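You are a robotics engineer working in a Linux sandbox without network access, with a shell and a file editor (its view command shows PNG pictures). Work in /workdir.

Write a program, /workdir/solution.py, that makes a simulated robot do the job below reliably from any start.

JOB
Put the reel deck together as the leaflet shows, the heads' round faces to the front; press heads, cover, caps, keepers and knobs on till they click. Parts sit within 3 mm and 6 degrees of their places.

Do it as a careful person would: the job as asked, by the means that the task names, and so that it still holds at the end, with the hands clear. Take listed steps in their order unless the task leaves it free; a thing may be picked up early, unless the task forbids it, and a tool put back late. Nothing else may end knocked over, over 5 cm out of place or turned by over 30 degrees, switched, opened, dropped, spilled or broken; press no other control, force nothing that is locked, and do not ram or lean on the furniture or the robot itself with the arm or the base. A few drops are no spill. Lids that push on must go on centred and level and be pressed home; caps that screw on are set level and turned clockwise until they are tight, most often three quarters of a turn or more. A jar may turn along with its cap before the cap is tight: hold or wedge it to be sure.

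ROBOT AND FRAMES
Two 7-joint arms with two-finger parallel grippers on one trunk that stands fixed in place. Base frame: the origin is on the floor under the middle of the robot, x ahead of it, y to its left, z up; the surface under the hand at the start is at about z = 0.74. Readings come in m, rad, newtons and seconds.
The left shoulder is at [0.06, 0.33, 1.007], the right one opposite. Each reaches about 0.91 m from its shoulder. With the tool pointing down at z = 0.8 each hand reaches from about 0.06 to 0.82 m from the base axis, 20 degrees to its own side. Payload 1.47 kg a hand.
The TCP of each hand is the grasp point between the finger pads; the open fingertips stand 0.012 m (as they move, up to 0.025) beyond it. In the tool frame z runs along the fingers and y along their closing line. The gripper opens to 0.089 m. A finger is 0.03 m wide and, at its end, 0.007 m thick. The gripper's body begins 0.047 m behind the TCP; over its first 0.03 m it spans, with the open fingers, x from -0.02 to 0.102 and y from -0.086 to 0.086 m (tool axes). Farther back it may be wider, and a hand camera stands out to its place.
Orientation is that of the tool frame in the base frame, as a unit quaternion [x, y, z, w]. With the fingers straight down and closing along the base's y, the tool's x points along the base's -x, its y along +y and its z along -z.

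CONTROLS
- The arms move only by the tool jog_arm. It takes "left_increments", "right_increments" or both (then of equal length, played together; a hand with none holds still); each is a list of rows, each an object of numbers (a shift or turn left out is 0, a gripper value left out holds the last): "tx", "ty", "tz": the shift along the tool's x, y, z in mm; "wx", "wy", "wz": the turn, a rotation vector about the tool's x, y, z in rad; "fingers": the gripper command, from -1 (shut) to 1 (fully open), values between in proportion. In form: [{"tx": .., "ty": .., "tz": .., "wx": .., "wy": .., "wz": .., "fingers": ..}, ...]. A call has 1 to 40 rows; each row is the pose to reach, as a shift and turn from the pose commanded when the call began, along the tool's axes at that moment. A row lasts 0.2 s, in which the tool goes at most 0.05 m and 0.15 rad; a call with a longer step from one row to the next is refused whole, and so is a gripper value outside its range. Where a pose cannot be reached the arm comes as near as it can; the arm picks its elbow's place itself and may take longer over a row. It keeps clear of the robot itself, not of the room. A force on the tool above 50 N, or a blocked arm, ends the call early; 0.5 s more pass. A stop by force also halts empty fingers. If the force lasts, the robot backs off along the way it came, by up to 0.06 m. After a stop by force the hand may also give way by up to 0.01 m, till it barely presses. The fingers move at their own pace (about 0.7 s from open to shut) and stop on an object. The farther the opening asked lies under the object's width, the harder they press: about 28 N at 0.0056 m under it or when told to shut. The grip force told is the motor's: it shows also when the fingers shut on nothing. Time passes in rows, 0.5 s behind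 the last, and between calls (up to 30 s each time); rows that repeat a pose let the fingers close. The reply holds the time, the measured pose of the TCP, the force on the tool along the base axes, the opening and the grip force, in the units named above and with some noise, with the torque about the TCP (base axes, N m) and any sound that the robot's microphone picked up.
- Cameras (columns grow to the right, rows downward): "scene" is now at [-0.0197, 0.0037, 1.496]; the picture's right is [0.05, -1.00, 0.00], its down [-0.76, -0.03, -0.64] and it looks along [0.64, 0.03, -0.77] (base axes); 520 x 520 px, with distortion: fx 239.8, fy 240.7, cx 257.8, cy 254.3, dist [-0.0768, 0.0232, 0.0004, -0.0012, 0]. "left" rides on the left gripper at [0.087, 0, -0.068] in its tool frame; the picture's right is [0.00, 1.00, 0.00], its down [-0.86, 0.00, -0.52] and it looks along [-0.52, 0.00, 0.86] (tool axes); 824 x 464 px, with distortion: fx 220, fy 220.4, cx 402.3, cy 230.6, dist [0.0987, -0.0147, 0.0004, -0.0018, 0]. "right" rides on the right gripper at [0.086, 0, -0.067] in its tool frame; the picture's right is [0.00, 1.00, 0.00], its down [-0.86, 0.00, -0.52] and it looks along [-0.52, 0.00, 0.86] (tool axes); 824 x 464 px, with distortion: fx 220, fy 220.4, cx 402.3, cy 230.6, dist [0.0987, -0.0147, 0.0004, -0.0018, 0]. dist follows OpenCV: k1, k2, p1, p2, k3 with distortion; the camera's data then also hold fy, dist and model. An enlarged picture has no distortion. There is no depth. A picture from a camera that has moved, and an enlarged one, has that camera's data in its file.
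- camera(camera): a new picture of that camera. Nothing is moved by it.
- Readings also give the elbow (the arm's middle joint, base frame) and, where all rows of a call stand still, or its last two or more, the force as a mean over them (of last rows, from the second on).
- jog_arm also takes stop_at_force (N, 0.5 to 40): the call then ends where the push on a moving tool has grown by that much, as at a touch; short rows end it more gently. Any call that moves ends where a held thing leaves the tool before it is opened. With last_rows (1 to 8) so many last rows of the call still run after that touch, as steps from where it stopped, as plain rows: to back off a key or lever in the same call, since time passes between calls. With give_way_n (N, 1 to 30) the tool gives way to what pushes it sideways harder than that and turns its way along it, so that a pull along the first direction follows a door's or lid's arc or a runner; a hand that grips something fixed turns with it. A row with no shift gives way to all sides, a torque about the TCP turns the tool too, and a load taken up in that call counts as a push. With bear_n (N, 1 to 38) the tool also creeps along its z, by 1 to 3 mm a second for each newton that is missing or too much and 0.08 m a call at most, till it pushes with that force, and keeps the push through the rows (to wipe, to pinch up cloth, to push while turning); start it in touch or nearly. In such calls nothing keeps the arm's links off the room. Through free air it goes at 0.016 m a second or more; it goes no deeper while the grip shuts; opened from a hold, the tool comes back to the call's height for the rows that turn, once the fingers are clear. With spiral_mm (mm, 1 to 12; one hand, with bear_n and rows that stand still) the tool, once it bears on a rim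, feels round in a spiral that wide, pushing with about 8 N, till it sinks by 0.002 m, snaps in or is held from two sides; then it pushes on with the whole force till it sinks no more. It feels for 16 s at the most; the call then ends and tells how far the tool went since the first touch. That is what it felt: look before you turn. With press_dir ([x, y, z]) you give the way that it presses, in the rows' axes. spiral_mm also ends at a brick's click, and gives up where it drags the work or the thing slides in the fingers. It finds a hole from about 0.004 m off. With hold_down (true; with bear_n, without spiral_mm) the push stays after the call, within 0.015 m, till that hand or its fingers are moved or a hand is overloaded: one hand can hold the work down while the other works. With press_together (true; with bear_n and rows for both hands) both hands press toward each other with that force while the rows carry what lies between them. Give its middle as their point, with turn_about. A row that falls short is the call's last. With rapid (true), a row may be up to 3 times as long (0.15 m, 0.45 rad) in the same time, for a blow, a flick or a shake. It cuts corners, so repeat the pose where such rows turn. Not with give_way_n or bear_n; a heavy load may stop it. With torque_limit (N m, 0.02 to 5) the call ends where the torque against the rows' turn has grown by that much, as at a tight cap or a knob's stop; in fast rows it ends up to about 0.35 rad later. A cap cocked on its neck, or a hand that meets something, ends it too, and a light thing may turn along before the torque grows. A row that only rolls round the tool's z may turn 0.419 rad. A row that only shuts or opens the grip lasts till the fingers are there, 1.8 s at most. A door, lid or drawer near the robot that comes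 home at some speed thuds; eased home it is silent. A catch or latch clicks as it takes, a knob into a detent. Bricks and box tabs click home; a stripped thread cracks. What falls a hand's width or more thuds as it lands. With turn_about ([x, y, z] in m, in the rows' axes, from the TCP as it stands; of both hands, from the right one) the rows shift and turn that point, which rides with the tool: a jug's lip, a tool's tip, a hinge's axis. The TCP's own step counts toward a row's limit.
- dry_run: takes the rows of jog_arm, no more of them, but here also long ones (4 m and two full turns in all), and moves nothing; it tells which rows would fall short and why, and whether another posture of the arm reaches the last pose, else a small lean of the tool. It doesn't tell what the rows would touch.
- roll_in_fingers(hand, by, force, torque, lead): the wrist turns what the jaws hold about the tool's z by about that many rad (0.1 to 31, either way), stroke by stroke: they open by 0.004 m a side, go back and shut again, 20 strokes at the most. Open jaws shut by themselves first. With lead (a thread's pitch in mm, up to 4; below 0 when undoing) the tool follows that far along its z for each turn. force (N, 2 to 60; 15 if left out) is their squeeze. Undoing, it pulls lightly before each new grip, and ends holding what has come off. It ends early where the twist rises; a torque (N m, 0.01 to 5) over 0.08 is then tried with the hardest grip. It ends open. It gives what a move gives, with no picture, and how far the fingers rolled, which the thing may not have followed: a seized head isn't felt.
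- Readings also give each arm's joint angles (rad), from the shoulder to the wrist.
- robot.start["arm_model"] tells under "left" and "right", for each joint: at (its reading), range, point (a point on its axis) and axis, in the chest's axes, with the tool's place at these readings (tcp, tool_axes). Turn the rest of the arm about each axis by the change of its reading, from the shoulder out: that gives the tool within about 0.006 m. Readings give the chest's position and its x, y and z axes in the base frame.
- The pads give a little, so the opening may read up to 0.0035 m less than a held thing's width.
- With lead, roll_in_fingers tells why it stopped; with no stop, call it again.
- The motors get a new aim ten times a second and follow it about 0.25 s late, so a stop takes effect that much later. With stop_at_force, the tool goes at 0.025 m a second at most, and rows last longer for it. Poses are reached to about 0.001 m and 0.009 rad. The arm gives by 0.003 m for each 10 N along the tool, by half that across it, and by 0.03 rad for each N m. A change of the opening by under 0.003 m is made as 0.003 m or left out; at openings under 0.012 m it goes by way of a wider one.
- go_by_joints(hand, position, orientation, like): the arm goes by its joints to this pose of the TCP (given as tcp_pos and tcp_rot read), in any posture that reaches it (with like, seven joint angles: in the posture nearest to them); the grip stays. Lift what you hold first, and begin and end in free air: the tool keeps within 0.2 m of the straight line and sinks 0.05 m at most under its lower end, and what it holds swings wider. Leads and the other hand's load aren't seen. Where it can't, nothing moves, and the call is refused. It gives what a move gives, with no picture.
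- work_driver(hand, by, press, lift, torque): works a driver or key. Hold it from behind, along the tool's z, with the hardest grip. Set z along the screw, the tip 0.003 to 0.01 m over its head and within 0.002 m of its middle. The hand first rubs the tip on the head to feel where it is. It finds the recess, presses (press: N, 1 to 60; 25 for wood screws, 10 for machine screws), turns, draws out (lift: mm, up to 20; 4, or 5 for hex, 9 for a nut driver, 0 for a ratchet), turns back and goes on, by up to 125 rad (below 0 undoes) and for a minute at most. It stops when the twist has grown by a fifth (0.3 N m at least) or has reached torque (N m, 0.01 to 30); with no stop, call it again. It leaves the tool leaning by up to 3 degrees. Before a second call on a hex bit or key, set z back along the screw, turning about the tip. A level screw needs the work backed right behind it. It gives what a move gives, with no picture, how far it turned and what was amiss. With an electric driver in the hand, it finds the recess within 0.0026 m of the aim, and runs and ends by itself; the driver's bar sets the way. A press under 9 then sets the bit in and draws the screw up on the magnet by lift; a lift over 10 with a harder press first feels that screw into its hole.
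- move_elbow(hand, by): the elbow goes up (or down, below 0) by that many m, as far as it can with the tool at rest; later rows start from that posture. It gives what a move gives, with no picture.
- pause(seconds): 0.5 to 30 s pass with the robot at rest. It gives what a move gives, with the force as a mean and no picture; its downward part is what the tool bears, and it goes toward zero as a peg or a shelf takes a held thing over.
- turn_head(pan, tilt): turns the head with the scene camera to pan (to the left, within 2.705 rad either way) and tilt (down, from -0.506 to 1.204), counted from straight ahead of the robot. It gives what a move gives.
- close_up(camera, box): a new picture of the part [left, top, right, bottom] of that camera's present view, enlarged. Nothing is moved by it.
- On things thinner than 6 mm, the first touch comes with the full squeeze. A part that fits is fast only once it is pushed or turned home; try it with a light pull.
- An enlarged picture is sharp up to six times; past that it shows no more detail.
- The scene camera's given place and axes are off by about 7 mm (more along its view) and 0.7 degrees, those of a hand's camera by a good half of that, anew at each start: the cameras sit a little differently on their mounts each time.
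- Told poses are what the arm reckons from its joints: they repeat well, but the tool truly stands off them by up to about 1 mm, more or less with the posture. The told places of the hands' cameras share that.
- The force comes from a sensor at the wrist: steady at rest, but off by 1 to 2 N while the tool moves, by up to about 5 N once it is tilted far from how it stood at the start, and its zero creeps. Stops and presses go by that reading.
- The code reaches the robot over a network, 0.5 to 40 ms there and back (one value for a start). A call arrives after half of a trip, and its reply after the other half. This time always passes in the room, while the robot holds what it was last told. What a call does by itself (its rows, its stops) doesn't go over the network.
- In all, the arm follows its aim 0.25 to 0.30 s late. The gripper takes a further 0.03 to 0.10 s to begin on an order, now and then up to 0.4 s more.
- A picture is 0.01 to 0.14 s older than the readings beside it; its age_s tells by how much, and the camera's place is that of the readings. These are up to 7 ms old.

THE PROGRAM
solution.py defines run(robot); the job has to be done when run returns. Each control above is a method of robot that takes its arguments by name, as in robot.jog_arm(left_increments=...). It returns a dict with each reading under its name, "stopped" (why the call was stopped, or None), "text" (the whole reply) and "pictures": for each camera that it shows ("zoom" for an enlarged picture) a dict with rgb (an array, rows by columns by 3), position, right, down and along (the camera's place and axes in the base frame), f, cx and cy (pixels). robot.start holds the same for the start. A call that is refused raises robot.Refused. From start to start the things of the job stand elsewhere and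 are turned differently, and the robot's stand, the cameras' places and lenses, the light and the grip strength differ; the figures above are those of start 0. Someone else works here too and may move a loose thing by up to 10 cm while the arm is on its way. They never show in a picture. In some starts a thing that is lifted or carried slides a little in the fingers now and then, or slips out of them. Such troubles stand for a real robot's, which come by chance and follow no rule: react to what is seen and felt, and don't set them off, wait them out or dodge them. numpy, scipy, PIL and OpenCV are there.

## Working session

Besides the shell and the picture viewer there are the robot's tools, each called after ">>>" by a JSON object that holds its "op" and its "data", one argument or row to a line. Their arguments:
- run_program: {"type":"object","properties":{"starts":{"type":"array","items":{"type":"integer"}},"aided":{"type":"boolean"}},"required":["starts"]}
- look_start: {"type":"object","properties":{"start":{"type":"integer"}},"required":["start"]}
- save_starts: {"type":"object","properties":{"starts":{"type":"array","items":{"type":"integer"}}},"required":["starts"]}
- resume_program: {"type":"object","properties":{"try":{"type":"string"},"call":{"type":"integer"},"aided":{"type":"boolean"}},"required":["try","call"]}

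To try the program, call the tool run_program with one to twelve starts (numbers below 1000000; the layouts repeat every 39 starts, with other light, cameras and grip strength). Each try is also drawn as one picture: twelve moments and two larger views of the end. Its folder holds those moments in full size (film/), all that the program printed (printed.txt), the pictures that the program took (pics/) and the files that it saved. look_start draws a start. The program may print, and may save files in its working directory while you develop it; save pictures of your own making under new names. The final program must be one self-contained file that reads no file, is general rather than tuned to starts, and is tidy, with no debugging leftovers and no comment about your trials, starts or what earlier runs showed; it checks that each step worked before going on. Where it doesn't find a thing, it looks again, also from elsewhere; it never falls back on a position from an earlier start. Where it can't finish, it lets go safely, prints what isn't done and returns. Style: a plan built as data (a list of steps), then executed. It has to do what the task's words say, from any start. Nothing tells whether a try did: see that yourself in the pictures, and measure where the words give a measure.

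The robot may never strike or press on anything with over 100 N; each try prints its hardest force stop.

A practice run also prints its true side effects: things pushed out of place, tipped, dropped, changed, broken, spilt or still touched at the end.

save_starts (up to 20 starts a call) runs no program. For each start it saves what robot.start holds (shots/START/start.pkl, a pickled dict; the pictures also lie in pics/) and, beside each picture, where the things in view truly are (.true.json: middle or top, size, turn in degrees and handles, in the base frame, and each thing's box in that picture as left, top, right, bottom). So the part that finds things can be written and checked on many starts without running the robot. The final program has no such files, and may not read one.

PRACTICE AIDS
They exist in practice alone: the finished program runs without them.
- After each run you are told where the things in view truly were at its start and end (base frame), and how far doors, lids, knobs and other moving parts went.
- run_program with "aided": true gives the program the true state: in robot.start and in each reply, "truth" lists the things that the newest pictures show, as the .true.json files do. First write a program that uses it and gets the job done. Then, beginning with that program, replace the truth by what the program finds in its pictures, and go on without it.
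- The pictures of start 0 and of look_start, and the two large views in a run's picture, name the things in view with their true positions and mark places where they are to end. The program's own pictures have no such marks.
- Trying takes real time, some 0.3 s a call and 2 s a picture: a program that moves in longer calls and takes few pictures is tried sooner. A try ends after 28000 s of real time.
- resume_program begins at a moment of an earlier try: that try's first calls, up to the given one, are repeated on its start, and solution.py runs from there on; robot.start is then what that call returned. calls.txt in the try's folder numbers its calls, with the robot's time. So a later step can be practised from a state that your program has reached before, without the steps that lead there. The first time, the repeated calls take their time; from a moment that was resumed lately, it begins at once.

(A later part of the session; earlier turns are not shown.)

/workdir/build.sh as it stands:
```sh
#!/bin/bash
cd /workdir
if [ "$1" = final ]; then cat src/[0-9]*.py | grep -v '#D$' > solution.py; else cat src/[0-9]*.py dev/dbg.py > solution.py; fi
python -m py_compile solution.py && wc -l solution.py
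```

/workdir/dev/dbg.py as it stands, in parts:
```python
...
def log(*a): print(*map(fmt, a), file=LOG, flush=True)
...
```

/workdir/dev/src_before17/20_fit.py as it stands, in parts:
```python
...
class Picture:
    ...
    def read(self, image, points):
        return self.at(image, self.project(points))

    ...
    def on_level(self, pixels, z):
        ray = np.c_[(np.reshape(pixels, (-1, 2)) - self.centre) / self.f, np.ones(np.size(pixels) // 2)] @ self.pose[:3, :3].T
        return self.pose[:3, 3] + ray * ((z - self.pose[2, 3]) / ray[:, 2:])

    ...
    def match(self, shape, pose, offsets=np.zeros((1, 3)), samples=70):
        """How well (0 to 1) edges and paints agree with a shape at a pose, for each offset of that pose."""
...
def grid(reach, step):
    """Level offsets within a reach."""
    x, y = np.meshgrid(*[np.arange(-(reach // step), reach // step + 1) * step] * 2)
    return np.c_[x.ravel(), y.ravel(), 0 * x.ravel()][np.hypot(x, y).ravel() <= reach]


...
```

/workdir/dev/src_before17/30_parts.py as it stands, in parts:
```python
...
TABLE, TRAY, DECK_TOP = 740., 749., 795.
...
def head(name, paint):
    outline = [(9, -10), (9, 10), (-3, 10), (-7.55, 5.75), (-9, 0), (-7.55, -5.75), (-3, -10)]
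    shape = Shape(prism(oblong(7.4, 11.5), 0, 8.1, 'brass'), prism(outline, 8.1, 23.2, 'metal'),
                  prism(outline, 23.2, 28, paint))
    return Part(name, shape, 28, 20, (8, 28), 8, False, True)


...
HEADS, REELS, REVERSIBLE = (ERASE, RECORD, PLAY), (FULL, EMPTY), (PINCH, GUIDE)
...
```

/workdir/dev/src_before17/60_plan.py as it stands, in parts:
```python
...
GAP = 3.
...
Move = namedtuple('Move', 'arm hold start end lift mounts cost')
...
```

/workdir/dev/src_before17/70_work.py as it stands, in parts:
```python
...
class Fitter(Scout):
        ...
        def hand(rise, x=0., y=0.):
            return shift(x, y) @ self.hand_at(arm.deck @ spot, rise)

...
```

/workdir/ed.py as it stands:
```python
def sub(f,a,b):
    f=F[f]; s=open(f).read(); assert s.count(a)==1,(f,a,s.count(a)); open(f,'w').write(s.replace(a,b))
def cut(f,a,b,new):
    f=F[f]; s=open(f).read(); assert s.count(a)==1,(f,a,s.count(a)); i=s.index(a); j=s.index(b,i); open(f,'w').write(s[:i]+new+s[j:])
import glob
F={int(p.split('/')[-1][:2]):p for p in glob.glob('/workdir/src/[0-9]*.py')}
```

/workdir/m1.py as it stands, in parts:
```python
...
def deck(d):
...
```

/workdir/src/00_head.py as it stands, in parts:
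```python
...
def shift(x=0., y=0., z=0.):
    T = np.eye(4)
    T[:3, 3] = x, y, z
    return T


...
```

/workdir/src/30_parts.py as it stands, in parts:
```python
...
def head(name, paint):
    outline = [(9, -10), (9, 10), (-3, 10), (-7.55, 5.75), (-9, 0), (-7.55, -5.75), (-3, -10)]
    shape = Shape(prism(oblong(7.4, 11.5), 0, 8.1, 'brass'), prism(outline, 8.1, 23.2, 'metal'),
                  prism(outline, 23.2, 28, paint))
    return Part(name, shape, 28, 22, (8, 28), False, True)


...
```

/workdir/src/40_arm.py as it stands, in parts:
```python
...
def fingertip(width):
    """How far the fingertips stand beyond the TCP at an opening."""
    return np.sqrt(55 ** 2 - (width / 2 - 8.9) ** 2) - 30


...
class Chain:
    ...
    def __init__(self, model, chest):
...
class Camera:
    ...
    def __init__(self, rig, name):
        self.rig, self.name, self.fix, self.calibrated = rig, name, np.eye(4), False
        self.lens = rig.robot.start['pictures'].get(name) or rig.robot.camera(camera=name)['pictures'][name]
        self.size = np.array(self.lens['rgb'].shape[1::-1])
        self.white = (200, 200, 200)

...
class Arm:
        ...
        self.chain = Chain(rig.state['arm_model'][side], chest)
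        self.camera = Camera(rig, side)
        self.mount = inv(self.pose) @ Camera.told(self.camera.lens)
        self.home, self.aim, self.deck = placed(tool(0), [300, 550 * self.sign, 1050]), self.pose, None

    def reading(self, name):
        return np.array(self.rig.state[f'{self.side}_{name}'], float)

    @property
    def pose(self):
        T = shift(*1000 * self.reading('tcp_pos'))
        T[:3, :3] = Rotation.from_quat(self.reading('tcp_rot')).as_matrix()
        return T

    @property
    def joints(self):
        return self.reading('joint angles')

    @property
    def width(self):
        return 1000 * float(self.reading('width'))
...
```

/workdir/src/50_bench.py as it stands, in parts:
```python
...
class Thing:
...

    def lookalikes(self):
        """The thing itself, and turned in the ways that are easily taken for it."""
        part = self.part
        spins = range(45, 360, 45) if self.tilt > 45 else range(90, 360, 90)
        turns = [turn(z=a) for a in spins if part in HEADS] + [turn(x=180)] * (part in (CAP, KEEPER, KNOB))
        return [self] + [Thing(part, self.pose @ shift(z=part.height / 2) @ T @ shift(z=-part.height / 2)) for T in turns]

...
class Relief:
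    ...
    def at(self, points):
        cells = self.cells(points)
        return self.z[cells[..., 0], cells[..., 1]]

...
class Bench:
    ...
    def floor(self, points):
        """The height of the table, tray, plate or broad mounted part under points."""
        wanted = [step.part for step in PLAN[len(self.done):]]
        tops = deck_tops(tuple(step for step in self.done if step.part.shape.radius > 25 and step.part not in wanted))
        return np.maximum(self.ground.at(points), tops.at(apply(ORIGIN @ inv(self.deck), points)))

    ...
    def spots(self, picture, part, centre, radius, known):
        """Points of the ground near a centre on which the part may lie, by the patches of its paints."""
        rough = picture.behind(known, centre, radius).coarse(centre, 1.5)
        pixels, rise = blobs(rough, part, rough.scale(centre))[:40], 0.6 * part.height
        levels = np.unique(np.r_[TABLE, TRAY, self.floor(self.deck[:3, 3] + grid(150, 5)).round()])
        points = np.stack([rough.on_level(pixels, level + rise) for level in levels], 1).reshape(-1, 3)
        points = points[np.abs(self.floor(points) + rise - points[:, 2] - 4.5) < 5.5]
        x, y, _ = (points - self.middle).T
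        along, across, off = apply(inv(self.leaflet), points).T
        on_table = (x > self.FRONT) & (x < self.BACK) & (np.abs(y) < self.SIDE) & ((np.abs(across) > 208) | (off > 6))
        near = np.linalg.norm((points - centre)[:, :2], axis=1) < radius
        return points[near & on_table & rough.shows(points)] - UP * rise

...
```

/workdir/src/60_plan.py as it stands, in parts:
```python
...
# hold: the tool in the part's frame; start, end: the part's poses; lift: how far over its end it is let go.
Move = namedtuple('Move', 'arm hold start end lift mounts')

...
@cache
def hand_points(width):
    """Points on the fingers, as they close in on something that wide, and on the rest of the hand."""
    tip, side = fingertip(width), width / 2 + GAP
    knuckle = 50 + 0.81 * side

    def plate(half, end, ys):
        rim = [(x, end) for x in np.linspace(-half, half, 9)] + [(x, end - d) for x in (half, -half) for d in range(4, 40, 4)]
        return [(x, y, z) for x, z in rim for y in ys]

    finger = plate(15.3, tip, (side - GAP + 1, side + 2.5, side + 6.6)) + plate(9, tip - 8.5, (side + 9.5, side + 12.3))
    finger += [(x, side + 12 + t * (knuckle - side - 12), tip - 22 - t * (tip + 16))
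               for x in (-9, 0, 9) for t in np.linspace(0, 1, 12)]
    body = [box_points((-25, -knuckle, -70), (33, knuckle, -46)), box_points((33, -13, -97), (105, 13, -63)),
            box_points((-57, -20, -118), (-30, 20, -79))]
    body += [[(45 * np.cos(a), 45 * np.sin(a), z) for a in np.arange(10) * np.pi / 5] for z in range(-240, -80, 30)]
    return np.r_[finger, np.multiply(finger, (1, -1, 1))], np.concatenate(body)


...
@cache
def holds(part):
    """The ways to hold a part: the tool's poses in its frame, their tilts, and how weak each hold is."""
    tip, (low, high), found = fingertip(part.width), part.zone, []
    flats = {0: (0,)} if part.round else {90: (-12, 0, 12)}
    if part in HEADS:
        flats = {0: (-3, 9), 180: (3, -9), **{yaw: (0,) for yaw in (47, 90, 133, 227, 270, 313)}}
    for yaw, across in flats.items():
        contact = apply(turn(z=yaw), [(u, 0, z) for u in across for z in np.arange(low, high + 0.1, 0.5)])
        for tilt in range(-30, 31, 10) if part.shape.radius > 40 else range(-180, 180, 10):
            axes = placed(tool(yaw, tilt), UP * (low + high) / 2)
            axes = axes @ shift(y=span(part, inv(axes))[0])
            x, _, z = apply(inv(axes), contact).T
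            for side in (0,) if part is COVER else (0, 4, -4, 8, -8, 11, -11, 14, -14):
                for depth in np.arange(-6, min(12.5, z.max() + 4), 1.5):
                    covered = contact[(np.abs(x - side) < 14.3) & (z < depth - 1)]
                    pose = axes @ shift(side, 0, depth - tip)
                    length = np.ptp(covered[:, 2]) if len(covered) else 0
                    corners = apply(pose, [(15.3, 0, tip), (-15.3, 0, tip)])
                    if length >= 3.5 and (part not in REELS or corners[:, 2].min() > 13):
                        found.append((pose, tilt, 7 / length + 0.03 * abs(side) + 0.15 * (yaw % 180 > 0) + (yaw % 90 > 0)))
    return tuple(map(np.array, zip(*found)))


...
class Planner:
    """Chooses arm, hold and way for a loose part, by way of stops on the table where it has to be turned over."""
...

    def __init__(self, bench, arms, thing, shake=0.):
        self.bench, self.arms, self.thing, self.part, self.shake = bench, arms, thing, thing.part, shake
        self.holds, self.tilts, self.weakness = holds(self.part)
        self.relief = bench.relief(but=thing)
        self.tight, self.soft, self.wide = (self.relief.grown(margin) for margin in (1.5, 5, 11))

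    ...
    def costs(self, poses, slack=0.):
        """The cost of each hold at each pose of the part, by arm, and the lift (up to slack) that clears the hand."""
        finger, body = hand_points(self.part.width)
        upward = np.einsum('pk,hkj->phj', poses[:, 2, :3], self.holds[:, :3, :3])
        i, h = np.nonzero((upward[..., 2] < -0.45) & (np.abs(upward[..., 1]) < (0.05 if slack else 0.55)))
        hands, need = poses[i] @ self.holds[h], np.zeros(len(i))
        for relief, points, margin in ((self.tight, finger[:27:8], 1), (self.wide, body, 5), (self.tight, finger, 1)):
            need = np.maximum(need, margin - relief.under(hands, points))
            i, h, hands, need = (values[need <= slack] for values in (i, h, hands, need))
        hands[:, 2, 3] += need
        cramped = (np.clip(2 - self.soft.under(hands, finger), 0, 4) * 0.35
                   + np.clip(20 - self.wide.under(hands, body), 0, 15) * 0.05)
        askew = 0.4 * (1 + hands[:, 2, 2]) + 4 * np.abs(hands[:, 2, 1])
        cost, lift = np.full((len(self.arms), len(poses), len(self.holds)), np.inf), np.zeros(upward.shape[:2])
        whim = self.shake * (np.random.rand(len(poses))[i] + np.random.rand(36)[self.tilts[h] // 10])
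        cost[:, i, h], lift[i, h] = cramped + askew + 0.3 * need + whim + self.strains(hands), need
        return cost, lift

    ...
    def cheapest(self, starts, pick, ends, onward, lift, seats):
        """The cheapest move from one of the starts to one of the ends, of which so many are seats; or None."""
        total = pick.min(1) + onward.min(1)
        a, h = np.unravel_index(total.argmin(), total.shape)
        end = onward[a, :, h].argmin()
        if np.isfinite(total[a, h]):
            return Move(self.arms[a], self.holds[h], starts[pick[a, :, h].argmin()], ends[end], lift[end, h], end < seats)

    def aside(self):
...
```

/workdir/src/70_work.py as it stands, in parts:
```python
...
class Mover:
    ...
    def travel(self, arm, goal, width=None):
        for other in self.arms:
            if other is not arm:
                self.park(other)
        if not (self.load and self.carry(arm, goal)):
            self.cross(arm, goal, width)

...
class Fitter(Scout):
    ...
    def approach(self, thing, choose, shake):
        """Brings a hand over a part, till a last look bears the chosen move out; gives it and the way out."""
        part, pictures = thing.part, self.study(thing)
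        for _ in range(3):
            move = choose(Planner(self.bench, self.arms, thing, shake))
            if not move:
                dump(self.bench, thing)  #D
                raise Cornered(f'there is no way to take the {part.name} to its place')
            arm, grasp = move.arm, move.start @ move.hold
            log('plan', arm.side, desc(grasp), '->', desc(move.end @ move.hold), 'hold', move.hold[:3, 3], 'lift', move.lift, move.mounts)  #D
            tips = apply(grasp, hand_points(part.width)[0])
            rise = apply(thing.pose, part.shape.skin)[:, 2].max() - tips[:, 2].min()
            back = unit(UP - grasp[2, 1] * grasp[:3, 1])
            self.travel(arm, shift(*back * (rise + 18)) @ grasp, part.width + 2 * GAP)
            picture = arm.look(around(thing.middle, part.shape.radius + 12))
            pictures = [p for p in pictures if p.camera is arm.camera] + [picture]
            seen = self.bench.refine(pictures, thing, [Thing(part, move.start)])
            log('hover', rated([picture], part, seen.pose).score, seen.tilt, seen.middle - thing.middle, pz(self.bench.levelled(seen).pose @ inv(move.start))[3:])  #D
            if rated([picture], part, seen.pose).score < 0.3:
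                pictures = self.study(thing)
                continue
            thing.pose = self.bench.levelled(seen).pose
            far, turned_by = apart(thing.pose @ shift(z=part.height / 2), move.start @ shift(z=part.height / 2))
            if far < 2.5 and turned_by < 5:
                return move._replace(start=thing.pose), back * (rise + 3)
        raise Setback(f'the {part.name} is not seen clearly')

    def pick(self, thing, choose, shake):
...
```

```bash
cd /workdir && cat t13.py | head -40; cat t8.py | head -40
```

```text
exec(open('off.py').read())
import time
def desc(T): return '(%d,%d,%d y%d t%d)'%(*T[:3,3],heading(T[:,0]),np.degrees(np.arcsin(T[2,0])))
C=pickle.load(open('cal10.pkl','rb'))
for s in map(int,sys.argv[1:]):
    B=bench(s,C[s]['left'][1]); rig=Rig(FakeRobot(s)); line=[]; t00=time.time()
    for f in B.loose:
        if f.tilt<6 or f.tilt>174: f.pose=placed(swing(f.pose[:3,2],UP*np.sign(f.pose[2,2]))@f.pose,f.pose[:3,3])
    for st in PLAN:
        seat=apply(B.deck,st.seat); f=min((f for f in B.loose if f.part is st.part),key=lambda f:np.linalg.norm(f.middle-seat))
        for k in range(4):
            t0=time.time(); m=Planner(B,rig.arms,f).best(st)
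            if m is None: print(s,st.part.name,'NONE',f.tilt,f.middle); break
            txt='%s %s tilt %d: %s %s -> %s lift %.1f cost %.1f %.1fs'%(s,st.part.name,f.tilt,m.arm.side,desc(m.start@m.hold),desc(m.end@m.hold),m.lift,m.cost,time.time()-t0)
            if not m.mounts or k or m.cost>4.5 or len(sys.argv)==2: print(txt,'' if m.mounts else 'STOP lean %d'%angle(m.end[:3,2],UP))
            else: line.append('%.1f'%m.cost)
            if m.mounts: break
            ax=m.end[:3,2]; r=UP if ax[2]>.7 else unit(ax*[1,1,0]); mid=Thing(f.part,m.end).middle
            f.pose=set_on(f.part,swing(ax,r)@m.end,np.r_[mid[:2],B.floor(mid)])
        B.loose.remove(f); B.done.append(st)
    print(s,'costs',' '.join(line),'%.0fs'%(time.time()-t00))
exec(open('off.py').read())
import time
for s in map(int,sys.argv[1:]):
    V,th,deck=caldata(s); t0=time.time(); B=Bench(deck); P=V[1:9]
    B.tiles=deck[:3,3]*[1,1,0]+[(x,y,749) for y in (430,160,-160,-430) for x in (-120,110)]; B.find_furniture(V[0],P); t1=time.time()
    keep=[]; old=B.assign
    def spy(f,p): keep.extend(f); return old(f,p)
    B.assign=spy
    B.survey(P,B.tiles,[st.part for st in PLAN]); t2=time.time(); [B.find_rails(p,t,270) for p,t in zip(P,B.tiles)]
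    out=[]; E=[]
    for f in B.loose:
        ts=[t for t in th if t['name']==f.part.name]
        if not ts: out.append('%s %.2f/%d'%(f.part.name[:4],f.score,f.tilt)); continue
        t=min(ts,key=lambda t:np.linalg.norm(np.array(t['centre'])*1000-f.middle)); e=f.middle-np.array(t['centre'])*1000; E.append(e)
        tt=min(t['tilt'],180-t['tilt']) if f.part in REVERSIBLE else t['tilt']
        if np.linalg.norm(e)>5 or abs(f.tilt-tt)>8 or f.score<.6: out.append('%s %.2f/%d(%d)%s'%(f.part.name,f.score,f.tilt,tt,e.round().astype(int).tolist()))
    junk=[f for f in keep if not any(f.overlaps(g) for g in B.loose)]; j=max(junk,key=lambda f:f.score)
    print(s,len(B.loose),len(keep),'%.1f %.1f %.1fs'%(t1-t0,t2-t1,time.time()-t2),'junk',j.part.name,round(j.score,2),(j.middle-B.middle).round(),'leaf',(B.leaflet[:2,3]-B.middle[:2]).round(),out)
    pickle.dump((B.ground.z,B.rails.z,B.middle,B.leaflet,[(f.part.name,f.pose,f.score) for f in B.loose]),open(f'v/bench{s}.pkl','wb'))
```

```bash
cd /workdir && sed -i 's/,m.lift,m.cost,/,m.lift,0,/; s/ or m.cost>4.5//; s/line.append(.%.1f.%m.cost)/pass/' t13.py && (python t13.py 9 13 | cut -c1-150 &  python t8.py 5 22 | cut -c1-400; wait)
```

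```text
5 18 410 1.3 93.7 0.2s junk roller cap 0.7 [ -61. -258.    0.] leaf [215.  -9.] ['reel platter 0.89/0(0)[6, -1, -9]', 'empty reel 0.78/0(0)[6, -2, -8]', 'full reel 0.74/0(0)[8, 5, -8]', 'head 0.62/0', 'roller cap 0.89/0(0)[6, 5, -9]', 'pinch roller 0.86/0(0)[6, 3, -9]', 'reel keeper 0.84/4(0)[7, 4, -9]', 'erase head 0.72/3(0)[7, -4, -11]', 'play 0.69/2', 'reco 0.66/91']
22 18 391 1.0 102.4 0.2s junk roller cap 0.61 [-80. 470.  -3.] leaf [215.  -3.] ['head 0.77/4', 'full reel 0.67/0(0)[7, 4, -9]', 'pinch roller 0.85/0(0)[6, 2, -9]', 'roller cap 0.85/1(0)[6, 3, -9]', 'roller cap 0.74/41(90)[-1, -49, 1]', 'erase head 0.71/87(90)[9, -5, -8]', 'play 0.69/0', 'reco 0.65/0', 'roller cap 0.65/148(180)[-32, -27, 3]']
9 erase head tilt 89: right (530,-390,783 y-55 t-29) -> (413,26,772 y-60 t59) lift 0.0 cost 0.0 23.3s STOP lean 0
9 erase head tilt 0: left (426,4,775 y-150 t0) -> (541,41,830 y88 t0) lift 0.0 cost 0.0 0.8s 
9 record head tilt 84: right (512,-190,790 y59 t5) -> (592,-268,788 y0 t0) lift 0.0 cost 0.0 23.2s STOP lean 90
9 record head tilt 90: right (605,-268,780 y0 t-30) -> (414,24,771 y-60 t59) lift 0.0 cost 0.0 22.3s STOP lean 0
9 record head tilt 0: left (426,4,775 y-150 t0) -> (540,5,830 y88 t0) lift 0.0 cost 0.0 0.9s 
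9 black knob tilt 84: left (485,477,770 y85 t-14) -> (460,291,777 y30 t59) lift 0.0 cost 0.0 8.3s STOP lean 9
9 black knob tilt 0: left (472,298,775 y-105 t0) -> (505,-122,824 y58 t0) lift 0.0 cost 0.0 1.2s 
9 costs  101s
13 erase head NONE 90.13959665853785 [ 598.01 -469.24  758.97]
13 record head tilt 92: right (604,-288,783 y-91 t2) -> (482,-97,775 y-60 t0) lift 0.0 cost 0.0 24.6s STOP lean 90
13 record head tilt 90: right (475,-85,771 y119 t-30) -> (461,-100,771 y0 t59) lift 0.0 cost 0.0 24.0s STOP lean 0
13 record head tilt 0: right (484,-100,775 y-90 t0) -> (602,-100,831 y-90 t0) lift 0.0 cost 0.0 0.8s 
13 reel keeper tilt 180: right (417,-374,769 y-47 t59) -> (668,-400,780 y0 t-9) lift 0.0 cost 0.0 9.7s STOP lean 110
13 reel keeper tilt 90: right (641,-400,777 y0 t60) -> (666,-400,779 y0 t-9) lift 0.0 cost 0.0 8.9s STOP lean 19
13 reel keeper tilt 0: right (654,-400,775 y-74 t0) -> (702,-176,859 y-60 t0) lift 0.0 cost 0.0 1.4s 
13 black knob tilt 26: left (643,361,771 y91 t-26) -> (488,-100,766 y180 t0) lift 0.0 cost 0.0 8.8s STOP lean 0
13 black knob tilt 0: right (484,-100,766 y165 t0) -> (569,-229,825 y-120 t0) lift 0.0 cost 0.0 1.0s 
13 costs  122s
```

```bash
cd /workdir && cat > /tmp/e.py <<'EOF'
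exec(open('ed.py').read())
sub(30,"28, 22, (8, 28)","28, 20, (8, 28)")
cut(50,"        levels = np.unique(","        x, y, _ =",'''        points = rough.on_level(pixels, TRAY + rise)
        points = np.where(self.ground.at(points)[:, None] < TRAY, rough.on_level(pixels, TABLE + rise), points)
        levels = np.unique(np.maximum(self.floor(self.deck[:3, 3] + grid(150, 5)), DECK_TOP))
        points = np.stack([points] + [rough.on_level(pixels, level + rise) for level in levels], 1).reshape(-1, 3)
        points = points[np.abs(self.floor(points) + rise - points[:, 2] - 4.5) < 5.5]
''')
sub(50,'''    def lookalikes(self):''','''    @property
    def on_bevel(self):
        return self.part in HEADS and np.abs(self.pose[2, :2]).min() > 0.42

    def lookalikes(self):''')
sub(60,'''def hand_points(width):
    """Points on the fingers, as they close in on something that wide, and on the rest of the hand."""
    tip, side = fingertip(width), width / 2 + GAP''','''def hand_points(width, gap=GAP):
    """Points on the fingers, as they close in on something that wide, and on the rest of the hand."""
    tip, side = fingertip(width), width / 2 + gap''')
sub(60,"(side - GAP + 1,","(side - gap + 1,")
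sub(60,"def holds(part):","def holds(part, bevels):")
sub(60,'''        flats = {0: (-3, 9), 180: (3, -9), **{yaw: (0,) for yaw in (47, 90, 133, 227, 270, 313)}}
''','''        flats = {0: (-3, 9), 180: (3, -9), **{yaw: (0,) for yaw in (90, 270) + (47, 133, 227, 313) * bevels}}
''')
sub(60,'''    def __init__(self, bench, arms, thing, shake=0.):
        self.bench, self.arms, self.thing, self.part, self.shake = bench, arms, thing, thing.part, shake
        self.holds, self.tilts, self.weakness = holds(self.part)
''','''    def __init__(self, bench, arms, thing, shake=0., gap=GAP):
        self.bench, self.arms, self.thing, self.part, self.shake = bench, arms, thing, thing.part, shake
        self.holds, self.tilts, self.weakness = holds(self.part, bool(thing.on_bevel))
        self.width, self.gap = self.part.width + 3 * thing.on_bevel, gap
''')
sub(60,"finger, body = hand_points(self.part.width)","finger, body = hand_points(self.width, self.gap)")
sub(60,'''            return Move(self.arms[a], self.holds[h], starts[pick[a, :, h].argmin()], ends[end], lift[end, h], end < seats)
''','''            return Move(self.arms[a], self.holds[h], self.width + 2 * self.gap, starts[pick[a, :, h].argmin()],
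                        ends[end], lift[end, h], end < seats)
''')
sub(60,"'arm hold start end lift mounts'","'arm hold opening start end lift mounts'")
sub(70,'''            move = choose(Planner(self.bench, self.arms, thing, shake))
''','''            planner = partial(Planner, self.bench, self.arms, thing, shake)
            move = choose(planner(GAP)) or choose(planner(GAP / 2))
''')
sub(70,"self.travel(arm, shift(*back * (rise + 18)) @ grasp, part.width + 2 * GAP)","self.travel(arm, shift(*back * (rise + 18)) @ grasp, move.opening)")
EOF
python /tmp/e.py; grep -n "fingers\b" src/40_arm.py | head; (python t13.py 9 13 | cut -c1-150 &  python t8.py 5 22 | cut -c1-400; wait)
```

```text
10:def fingers(width):
184:                rows[0]['fingers'] = float(np.clip(width / 44.45 - 1, -1, 1))
234:        picture.hidden_by = picture.own = [(fingers(self.width), picture.hand)]
238:        """The tool's pose with these axes from which its camera sees a point well clear of the fingers."""
5 18 205 1.3 57.6 0.2s junk pinch roller 0.54 [-20. -22.  58.] leaf [215.  -9.] ['head 0.61/0', 'reco 0.66/91', 'play 0.67/1']
22 18 233 1.2 76.9 0.2s junk reel platter 0.46 [  37. -363.    6.] leaf [215.  -3.] ['head 0.75/2', 'play 0.68/1', 'reco 0.63/0', 'roller cap 0.56/88(90)[-1, -1, 1]']
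9 erase head tilt 89: right (530,-390,783 y-55 t-29) -> (413,26,772 y-60 t59) lift 0.0 cost 0.0 14.3s STOP lean 0
9 erase head tilt 0: left (426,4,775 y-150 t0) -> (541,41,830 y88 t0) lift 0.0 cost 0.0 0.5s 
9 record head tilt 84: right (512,-190,790 y59 t5) -> (592,-268,788 y0 t0) lift 0.0 cost 0.0 14.6s STOP lean 90
9 record head tilt 90: right (605,-268,780 y0 t-30) -> (414,24,771 y-60 t59) lift 0.0 cost 0.0 14.2s STOP lean 0
9 record head tilt 0: left (426,4,775 y-150 t0) -> (540,5,830 y88 t0) lift 0.0 cost 0.0 0.5s 
9 black knob tilt 84: left (485,477,770 y85 t-14) -> (460,291,777 y30 t59) lift 0.0 cost 0.0 9.1s STOP lean 9
9 black knob tilt 0: left (472,298,775 y-105 t0) -> (505,-122,824 y58 t0) lift 0.0 cost 0.0 1.9s 
9 costs  78s
13 erase head tilt 90: right (577,-484,780 y46 t59) -> (539,-399,788 y0 t-29) lift 0.0 cost 0.0 15.4s STOP lean 0
13 erase head tilt 0: right (517,-399,784 y0 t0) -> (602,-64,831 y89 t0) lift 0.0 cost 0.0 0.6s 
13 record head tilt 92: right (604,-288,783 y-91 t2) -> (482,-97,775 y-60 t0) lift 0.0 cost 0.0 15.3s STOP lean 90
13 record head tilt 90: right (475,-85,771 y119 t-30) -> (461,-100,771 y0 t59) lift 0.0 cost 0.0 14.5s STOP lean 0
13 record head tilt 0: right (484,-100,775 y-90 t0) -> (602,-100,831 y-90 t0) lift 0.0 cost 0.0 0.5s 
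13 reel keeper tilt 180: right (417,-374,769 y-47 t59) -> (668,-400,780 y0 t-9) lift 0.0 cost 0.0 9.7s STOP lean 110
13 reel keeper tilt 90: right (641,-400,777 y0 t60) -> (666,-400,779 y0 t-9) lift 0.0 cost 0.0 8.2s STOP lean 19
13 reel keeper tilt 0: right (654,-400,775 y-74 t0) -> (702,-176,859 y-60 t0) lift 0.0 cost 0.0 1.4s 
13 black knob tilt 26: left (643,361,771 y91 t-26) -> (488,-100,766 y180 t0) lift 0.0 cost 0.0 9.2s STOP lean 0
13 black knob tilt 0: right (484,-100,766 y165 t0) -> (569,-229,825 y-120 t0) lift 0.0 cost 0.0 1.0s 
13 costs  95s
```

```bash
cd /workdir && ./build.sh && python -m pyflakes solution.py 2>/dev/null | head; python - <<'EOF'
import ast,builtins,sys
src=open('/workdir/solution.py').read(); t=ast.parse(src)
names={n.id for n in ast.walk(t) if isinstance(n,ast.Name) and isinstance(n.ctx,ast.Load)}
defs={n.id for n in ast.walk(t) if isinstance(n,ast.Name) and isinstance(n.ctx,ast.Store)}|{n.name for n in ast.walk(t) if isinstance(n,(ast.FunctionDef,ast.ClassDef,ast.ExceptHandler))}|{a.arg for n in ast.walk(t) if isinstance(n,ast.arguments) for a in n.args+n.kwonlyargs+[x for x in (n.vararg,n.kwarg) if x]}|{(a.asname or a.name) for n in ast.walk(t) if isinstance(n,(ast.Import,ast.ImportFrom)) for a in n.names}
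print(names-defs-set(dir(builtins)))
EOF
cat dig.py
```

```text
1780 solution.py
set()
import sys,re
def dig(f,full=False):
    out=[];line=''
    for l in open(f):
        l=l.rstrip('\n')
        if l.startswith('====='): out.append(line); line=' '.join(l.split()[1:3])[:9]+':'
        elif l.startswith('plan'):
            m=re.match(r'plan (\w)\w+ \(.* (y\S+ t\S+)\) -> \(.* (y\S+ t\S+)\).*cost (\S+) (\w+)',l); line+=' P%s[%s>%s]%s'%(m[1],m[2].split()[1],m[3].split()[1],'' if m[5]=='True' else 'stop')
        elif l.startswith('SETBACK'): line+=' !!'+l[8:60]+'!!'
        elif l.startswith('load'): line+=' L'+l.split()[1][:4]+(' SLID' if 'SLID' in l else '')
        elif l.startswith('proud'): a=l.split(); line+=' pr%s/%s'%(a[1],a[3])
        elif l.startswith('   #'):
            if 'spiral=' in l: line+=' SPIRAL'
            if 'bear_n=34' in l or 'bear_n=12' in l: line+=' PUSH'
            if 'heard' in l: line+=' <'+l.split('heard:')[1].split('|')[0].strip()[:12]+'>'
            if 'out of reach' in l: line+=' OOR'
        elif l.startswith('foot'): line+=' f%s'%l.split(',')[-1].strip(' ]')
        elif 'REFUSED' in l: line+=' ref'
        elif l.startswith('survey'): line+=' S'
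    out.append(line); return out
for d in sys.argv[1:]:
    print('##',d); print('\n'.join(dig(d+'/log.txt')))
```

>>> {"op": "run_program", "data": {
  "starts": [2,9,23,4],
  "aided": true
}}

```text
start 2: the program ran to its end; ended at 1256 s after 572 calls; force stops 0; side effects: none; picture: runs/017_start2/film.png
truly, at the start (base frame, m): reel deck middle [0.71, -0.05, 0.792], turned -90.0 degrees; reel platter middle [0.753, 0.183, 0.755], turned -126.0 degrees; full reel middle [0.738, 0.356, 0.76], turned 85.0 degrees; guide roller middle [0.557, 0.314, 0.756], turned 8.0 degrees; reel platter middle [0.752, -0.251, 0.755], turned 20.0 degrees; empty reel middle [0.741, -0.42, 0.76], turned -88.0 degrees; guide roller middle [0.621, 0.148, 0.756], turned -105.0 degrees; pinch roller middle [0.606, 0.261, 0.756], turned -93.0 degrees; reel keeper middle [0.608, 0.362, 0.758], turned -87.0 degrees; black knob middle [0.549, 0.271, 0.758], turned -58.0 degrees; reel keeper middle [0.691, -0.282, 0.758], turned -88.0 degrees; black knob middle [0.535, 0.438, 0.749], turned -147.0 degrees; roller cap middle [0.567, 0.353, 0.755], turned -91.0 degrees; roller cap middle [0.647, 0.278, 0.755], turned 89.0 degrees; roller cap middle [0.656, 0.17, 0.755], turned -16.0 degrees; erase head middle [0.62, -0.46, 0.758], turned 105.0 degrees
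truly, at the end (base frame, m): reel deck middle [0.71, -0.05, 0.792], turned -90.0 degrees; reel platter middle [0.753, 0.183, 0.755], turned -126.0 degrees; full reel middle [0.738, 0.356, 0.76], turned 85.0 degrees; guide roller middle [0.557, 0.314, 0.756], turned 8.0 degrees; reel platter middle [0.752, -0.251, 0.755], turned 20.0 degrees; empty reel middle [0.741, -0.42, 0.76], turned -88.0 degrees; guide roller middle [0.621, 0.148, 0.756], turned -105.0 degrees; pinch roller middle [0.606, 0.261, 0.756], turned -93.0 degrees; reel keeper middle [0.608, 0.362, 0.758], turned -87.0 degrees; black knob middle [0.549, 0.271, 0.758], turned -58.0 degrees; reel keeper middle [0.691, -0.282, 0.758], turned -88.0 degrees; black knob middle [0.535, 0.438, 0.749], turned -147.0 degrees; roller cap middle [0.567, 0.353, 0.755], turned -91.0 degrees; roller cap middle [0.647, 0.278, 0.755], turned 89.0 degrees; roller cap middle [0.656, 0.17, 0.755], turned -16.0 degrees; erase head middle [0.652, -0.014, 0.81], turned -90.0 degrees
Stopped: the right hand cannot look there. Not mounted: record head, play head, head cover, pinch roller, guide roller, guide roller, roller cap, roller cap, roller cap, reel platter, reel platter, full reel, empty reel, reel keeper, reel keeper, black knob, black knob.

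start 9: the program ran to its end; ended at 1018 s after 599 calls; force stops 0; side effects: none; picture: runs/017_start9/film.png
truly, at the start (base frame, m): reel deck middle [0.598, 0.005, 0.792], turned -91.0 degrees; reel platter middle [0.672, 0.221, 0.755], turned -93.0 degrees; full reel middle [0.643, 0.357, 0.76], turned -93.0 degrees; guide roller middle [0.493, 0.36, 0.756], turned 45.0 degrees; reel platter middle [0.658, -0.233, 0.755], turned 170.0 degrees; empty reel middle [0.65, -0.365, 0.76], turned -90.0 degrees; guide roller middle [0.598, 0.261, 0.756], turned 118.0 degrees; pinch roller middle [0.446, 0.32, 0.756], turned 99.0 degrees; reel keeper middle [0.592, 0.22, 0.758], turned -93.0 degrees; black knob middle [0.55, 0.32, 0.758], turned -100.0 degrees; reel keeper middle [0.46, -0.399, 0.758], turned -174.0 degrees; black knob middle [0.483, 0.465, 0.751], turned 179.0 degrees; roller cap middle [0.533, 0.226, 0.755], turned 113.0 degrees; roller cap middle [0.528, 0.265, 0.755], turned 59.0 degrees; roller cap middle [0.566, 0.454, 0.746], turned 110.0 degrees; erase head middle [0.528, -0.373, 0.758], turned 33.0 degrees
truly, at the end (base frame, m): reel deck middle [0.598, 0.005, 0.792], turned -91.0 degrees; reel platter middle [0.641, 0.079, 0.803], turned -37.0 degrees; full reel middle [0.641, 0.079, 0.82], turned -53.0 degrees; guide roller middle [0.55, -0.119, 0.814], turned 31.0 degrees; reel platter middle [0.639, -0.071, 0.803], turned 27.0 degrees; empty reel middle [0.638, -0.071, 0.82], turned -11.0 degrees; guide roller middle [0.555, 0.13, 0.814], turned -154.0 degrees; pinch roller middle [0.513, -0.081, 0.814], turned -111.0 degrees; reel keeper middle [0.641, 0.079, 0.843], turned -98.0 degrees; black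 knob middle [0.51, 0.131, 0.807], turned 103.0 degrees; reel keeper middle [0.638, -0.071, 0.843], turned 100.0 degrees; black knob middle [0.505, -0.122, 0.807], turned -52.0 degrees; roller cap middle [0.513, -0.081, 0.828], turned 0.0 degrees; roller cap middle [0.555, 0.13, 0.828], turned 160.0 degrees; roller cap middle [0.551, -0.118, 0.828], turned 78.0 degrees; erase head middle [0.54, 0.042, 0.81], turned -91.0 degrees
The reel deck is put together.

start 23: the program ran to its end; ended at 652 s after 197 calls; force stops 0; side effects: none; picture: runs/017_start23/film.png
truly, at the start (base frame, m): reel deck middle [0.652, -0.098, 0.792], turned 101.0 degrees; reel platter middle [0.818, 0.21, 0.746], turned -111.0 degrees; full reel middle [0.7, 0.265, 0.76], turned -90.0 degrees; guide roller middle [0.644, 0.137, 0.756], turned -18.0 degrees; reel platter middle [0.735, -0.33, 0.755], turned -90.0 degrees; empty reel middle [0.7, -0.465, 0.76], turned -90.0 degrees; guide roller middle [0.57, 0.141, 0.756], turned 85.0 degrees; pinch roller middle [0.53, 0.127, 0.756], turned -4.0 degrees; reel keeper middle [0.543, 0.321, 0.758], turned -106.0 degrees; black knob middle [0.599, 0.318, 0.758], turned 36.0 degrees; reel keeper middle [0.513, -0.325, 0.758], turned -85.0 degrees; black knob middle [0.495, 0.336, 0.758], turned 31.0 degrees; roller cap middle [0.545, 0.264, 0.755], turned 121.0 degrees; roller cap middle [0.644, 0.098, 0.755], turned -40.0 degrees; roller cap middle [0.659, 0.178, 0.755], turned 176.0 degrees; erase head middle [0.58, -0.47, 0.758], turned 55.0 degrees
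truly, at the end (base frame, m): reel deck middle [0.652, -0.098, 0.792], turned 101.0 degrees; reel platter middle [0.818, 0.21, 0.746], turned -111.0 degrees; full reel middle [0.7, 0.265, 0.76], turned -90.0 degrees; guide roller middle [0.644, 0.137, 0.756], turned -18.0 degrees; reel platter middle [0.735, -0.33, 0.755], turned -90.0 degrees; empty reel middle [0.7, -0.465, 0.76], turned -90.0 degrees; guide roller middle [0.57, 0.141, 0.756], turned 85.0 degrees; pinch roller middle [0.53, 0.127, 0.756], turned -4.0 degrees; reel keeper middle [0.543, 0.321, 0.758], turned -106.0 degrees; black knob middle [0.599, 0.318, 0.758], turned 36.0 degrees; reel keeper middle [0.513, -0.325, 0.758], turned -85.0 degrees; black knob middle [0.495, 0.336, 0.758], turned 31.0 degrees; roller cap middle [0.545, 0.264, 0.755], turned 121.0 degrees; roller cap middle [0.644, 0.098, 0.755], turned -40.0 degrees; roller cap middle [0.659, 0.178, 0.755], turned 176.0 degrees; erase head middle [0.481, -0.102, 0.75], turned 113.0 degrees
Stopped: there is no way to take the erase head to its place. Not mounted: erase head, record head, play head, head cover, pinch roller, guide roller, guide roller, roller cap, roller cap, roller cap, reel platter, reel platter, full reel, empty reel, reel keeper, reel keeper, black knob, black knob.

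start 4: the program ran to its end; ended at 1023 s after 636 calls; force stops 0; side effects: none; picture: runs/017_start4/film.png
truly, at the start (base frame, m): reel deck middle [0.616, 0.107, 0.792], turned -96.0 degrees; reel platter middle [0.836, 0.374, 0.746], turned -145.0 degrees; full reel middle [0.7, 0.465, 0.76], turned -90.0 degrees; guide roller middle [0.571, 0.503, 0.756], turned -64.0 degrees; reel platter middle [0.735, -0.129, 0.755], turned -88.0 degrees; empty reel middle [0.705, -0.265, 0.76], turned -88.0 degrees; guide roller middle [0.541, 0.385, 0.756], turned -34.0 degrees; pinch roller middle [0.487, 0.302, 0.756], turned 166.0 degrees; reel keeper middle [0.618, 0.329, 0.758], turned 57.0 degrees; black knob middle [0.587, 0.381, 0.758], turned 52.0 degrees; reel keeper middle [0.475, -0.135, 0.758], turned -156.0 degrees; black knob middle [0.489, 0.481, 0.758], turned 92.0 degrees; roller cap middle [0.499, 0.436, 0.755], turned -69.0 degrees; roller cap middle [0.598, 0.434, 0.755], turned -2.0 degrees; roller cap middle [0.529, 0.577, 0.746], turned 125.0 degrees; erase head middle [0.586, -0.288, 0.758], turned -79.0 degrees
truly, at the end (base frame, m): reel deck middle [0.617, 0.107, 0.792], turned -96.0 degrees; reel platter middle [0.666, 0.177, 0.803], turned -165.0 degrees; full reel middle [0.666, 0.177, 0.82], turned -133.0 degrees; guide roller middle [0.559, -0.012, 0.814], turned 47.0 degrees; reel platter middle [0.651, 0.028, 0.803], turned 19.0 degrees; empty reel middle [0.651, 0.028, 0.82], turned -73.0 degrees; guide roller middle [0.585, 0.235, 0.814], turned 139.0 degrees; pinch roller middle [0.525, 0.027, 0.814], turned 4.0 degrees; reel keeper middle [0.666, 0.177, 0.843], turned -34.0 degrees; black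 knob middle [0.54, 0.239, 0.807], turned -22.0 degrees; reel keeper middle [0.651, 0.028, 0.843], turned 6.0 degrees; black knob middle [0.514, -0.012, 0.807], turned 145.0 degrees; roller cap middle [0.525, 0.028, 0.828], turned 98.0 degrees; roller cap middle [0.585, 0.235, 0.828], turned -59.0 degrees; roller cap middle [0.559, -0.012, 0.828], turned -147.0 degrees; erase head middle [0.563, 0.148, 0.81], turned -96.0 degrees
The reel deck is put together.
```

```bash
cd /workdir && cat > dig.py <<'EOF'
import sys,re
def dig(f):
    out=[];line=''
    for l in open(f):
        l=l.rstrip('\n')
        if l.startswith('====='): out.append(line); line=' '.join(l.split()[1:3])[:9]+':'
        elif l.startswith('plan'):
            m=re.match(r'plan (\w)\w+ \(.* (y\S+ t\S+)\) -> \(.* (y\S+ t\S+)\).* (\w+)$',l); line+=' P%s[%s>%s]%s'%(m[1],m[2].split()[1],m[3].split()[1],'' if m[4]=='True' else 'stop')
        elif l.startswith('SETBACK'): line+=' !!'+re.sub(r'stopped.*?: ','',l[8:])[:48]+'!!'
        elif l.startswith('load'): line+=' L'+l.split()[1][1:4]+(' SLID' if 'SLID' in l else '')
        elif l.startswith('seat'): line+='/'+l.split()[-1][1:]
        elif l.startswith('proud'): line+=' pr%s'%l.split()[1]
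        elif l.startswith('pressed'): line+=' ps%s'%l.split()[1]
        elif l.startswith('   #'):
            if 'heard' in l: line+=' <'+l.split('heard:')[1].split('|')[0].strip()[:12]+'>'
            if 'out of reach' in l: line+=' OOR'
        elif l.startswith('foot'): line+=' f%.1f'%eval(l[5:])[2]
        elif l.startswith('spiralled'): line+=' SP%s'%str([round(v,1) for v in eval(l[10:])]).replace(' ','')
        elif 'REFUSED' in l: line+=' ref'
        elif l.startswith('survey'): line+=' S'
        elif l.startswith('carry') and float(l.split()[-1])>6: line+=' nocarry'
    out.append(line); return out
for d in sys.argv[1:]:
    print('##',d); print('\n'.join(dig(d+'/log.txt')))
EOF
python dig.py runs/017_start*
```

```text
## runs/017_start2
 S
erase hea: Pr[t-30>t59]stop !!the held thing left the tool; the commanded pose!! S Pr[t0>t0]stop Pr[t-37>t50]stop Pr[t-10>t-9] L.72/.77 f7.4 <snap> SP[-0.3,-1.5,0.3]
record he: Pr[t0>t0] L.23 SLID/.70 L.49/.80 f14.3 <snap> SP[2.0,4.1,14.1] <pop> L.49/.79 L.53/.81 <snap> f13.7 SP[-1.3,1.2,13.8] <pop> L.52/.80 L.53/.81 <snap> f13.9 SP[0.5,3.4,13.7] !!the record head does not go on!! S S !!the record head is not where it was seen!! S S !!no record head is to be seen!! S S !!the right hand cannot look there!! S S !!the right hand cannot look there!! S S !!the right hand cannot look there!! S S !!no record head is to be seen!! S S !!the right hand cannot look there!!
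## runs/017_start23
 S
erase hea: Pr[t-29>t59]stop !!there is no way to take the erase head to its pl!! S !!there is no way to take the erase head to its pl!! S !!there is no way to take the erase head to its pl!! S !!there is no way to take the erase head to its pl!! S !!there is no way to take the erase head to its pl!! S !!there is no way to take the erase head to its pl!! S !!there is no way to take the erase head to its pl!! S !!there is no way to take the erase head to its pl!!
## runs/017_start4
 S
erase hea: Pr[t50>t-39]stop Pr[t-27>t59]stop Pr[t0>t0] L.75/.74 f9.4 <snap> SP[-1.8,-0.5,1.0]
record he: Pr[t0>t0] L.69/.73 f8.3 <snap> SP[-2.1,0.4,0.0]
play head: Pr[t0>t0] L.84/.70 f8.3 <snap> SP[-2.0,0.1,0.0]
head cove: Pr[t-2>t0] L.70 SLID/.66 L.85/.71 f11.4 SP[-1.8,-0.6,-0.3] ps-0.69 <snap> pr-1.07
pinch rol: Pl[t0>t0] L.77/.63 f-0.4
guide rol: Pl[t0>t0] L.69/.62 f22.3 SP[-3.3,-0.1,-0.6]
guide rol: Pl[t0>t0] L.63/.62 f22.5 SP[-2.0,-0.3,-0.4]
roller ca: Pl[t0>t0] L.66/.63 f8.0 <snap> SP[-1.6,-2.2,-0.4]
roller ca: Pl[t0>t0] L.50/.51 f1.1 <snap> ps-0.49
roller ca: Pl[t59>t-9]stop Pl[t0>t0] !!the roller cap is not properly between the finge!! S Pl[t-9>t59]stop Pl[t0>t0] L.49/.49 f0.8 <snap> ps-0.40
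reel plat: Pl[t19>t19] L.74/.65 f48.2 SP[-1.0,-2.8,0.3]
reel plat: Pr[t0>t0] L.78/.68 f48.2 SP[-2.2,-0.9,-0.1]
full reel: Pl[t0>t0] L.57 SLID/.66 f35.1 SP[-1.2,-0.5,0.2]
empty ree: Pr[t0>t0] L.82/.00 !!the deck is not where it was seen!! S Pr[t0>t0] L.81/.81 f3.2 pr0.28
reel keep: Pl[t0>t0] L.58/.59 f1.0 <snap> ps-0.40
reel keep: Pr[t0>t0] L.49/.84 f10.5 <snap> SP[-1.7,-0.5,-0.6]
black kno: Pl[t0>t0] L.76/.78 f11.6 <snap> SP[-1.6,0.6,-0.7]
black kno: Pl[t0>t0] L.73/.66 f11.3 <snap> SP[-0.9,-1.8,-0.3]
## runs/017_start9
 S
erase hea: Pr[t-27>t59]stop Pr[t0>t0] L.73/.78 f6.6 <snap> SP[-1.3,1.2,-0.6]
record he: Pr[t-8>t-10]stop Pr[t-28>t59]stop !!the held thing left the tool; the commanded pose!! S Pr[t-28>t59]stop Pr[t9>t10] L.60/.78 f7.5 <snap> SP[-1.3,0.6,0.6]
play head: Pr[t0>t0] L.66/.79 f7.3 <snap> SP[-1.8,-0.9,-0.3]
head cove: Pr[t3>t0] L.77/.60 f-0.3 ps-0.78 <snap> pr-1.58
pinch rol: Pl[t0>t0] L.74/.62 f21.4 SP[-1.1,0.3,-0.3]
guide rol: Pl[t0>t0] L.73/.59 f-0.6
guide rol: Pl[t0>t0] L.65/.60 f-0.2
roller ca: Pl[t0>t0] L.69/.63 f0.8 <snap> ps-0.19
roller ca: Pl[t0>t0] L.62/.65 f0.9 <snap> ps-0.59
roller ca: Pl[t0>t0] L.55/.61 f0.8 <snap> ps-0.31
reel plat: Pl[t0>t0] L.74/.79 f-0.4
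reel plat: Pr[t0>t0] L.74/.67 f48.4 SP[-1.6,-0.2,0.5]
full reel: Pl[t0>t0] L.74/.92 f33.3 SP[-0.9,0.7,0.2]
empty ree: Pr[t0>t0] !!the held thing left the tool; the commanded pose!! S Pr[t10>t9] L.80/.47 f33.8 SP[-1.4,-1.4,-0.5]
reel keep: Pl[t0>t0] L.62/.81 f1.1 <snap> ps-0.28
reel keep: Pr[t0>t0] L.76/.68 f11.6 <snap> SP[-2.2,-0.3,-0.5]
black kno: Pl[t0>t0] L.73/.50 f1.0 <snap> ps-0.27
black kno: Pl[t-15>t59]stop nocarry ref ref Pl[t0>t0] L.72/.67 f11.7 <snap> SP[-1.0,-1.1,-0.8]
```

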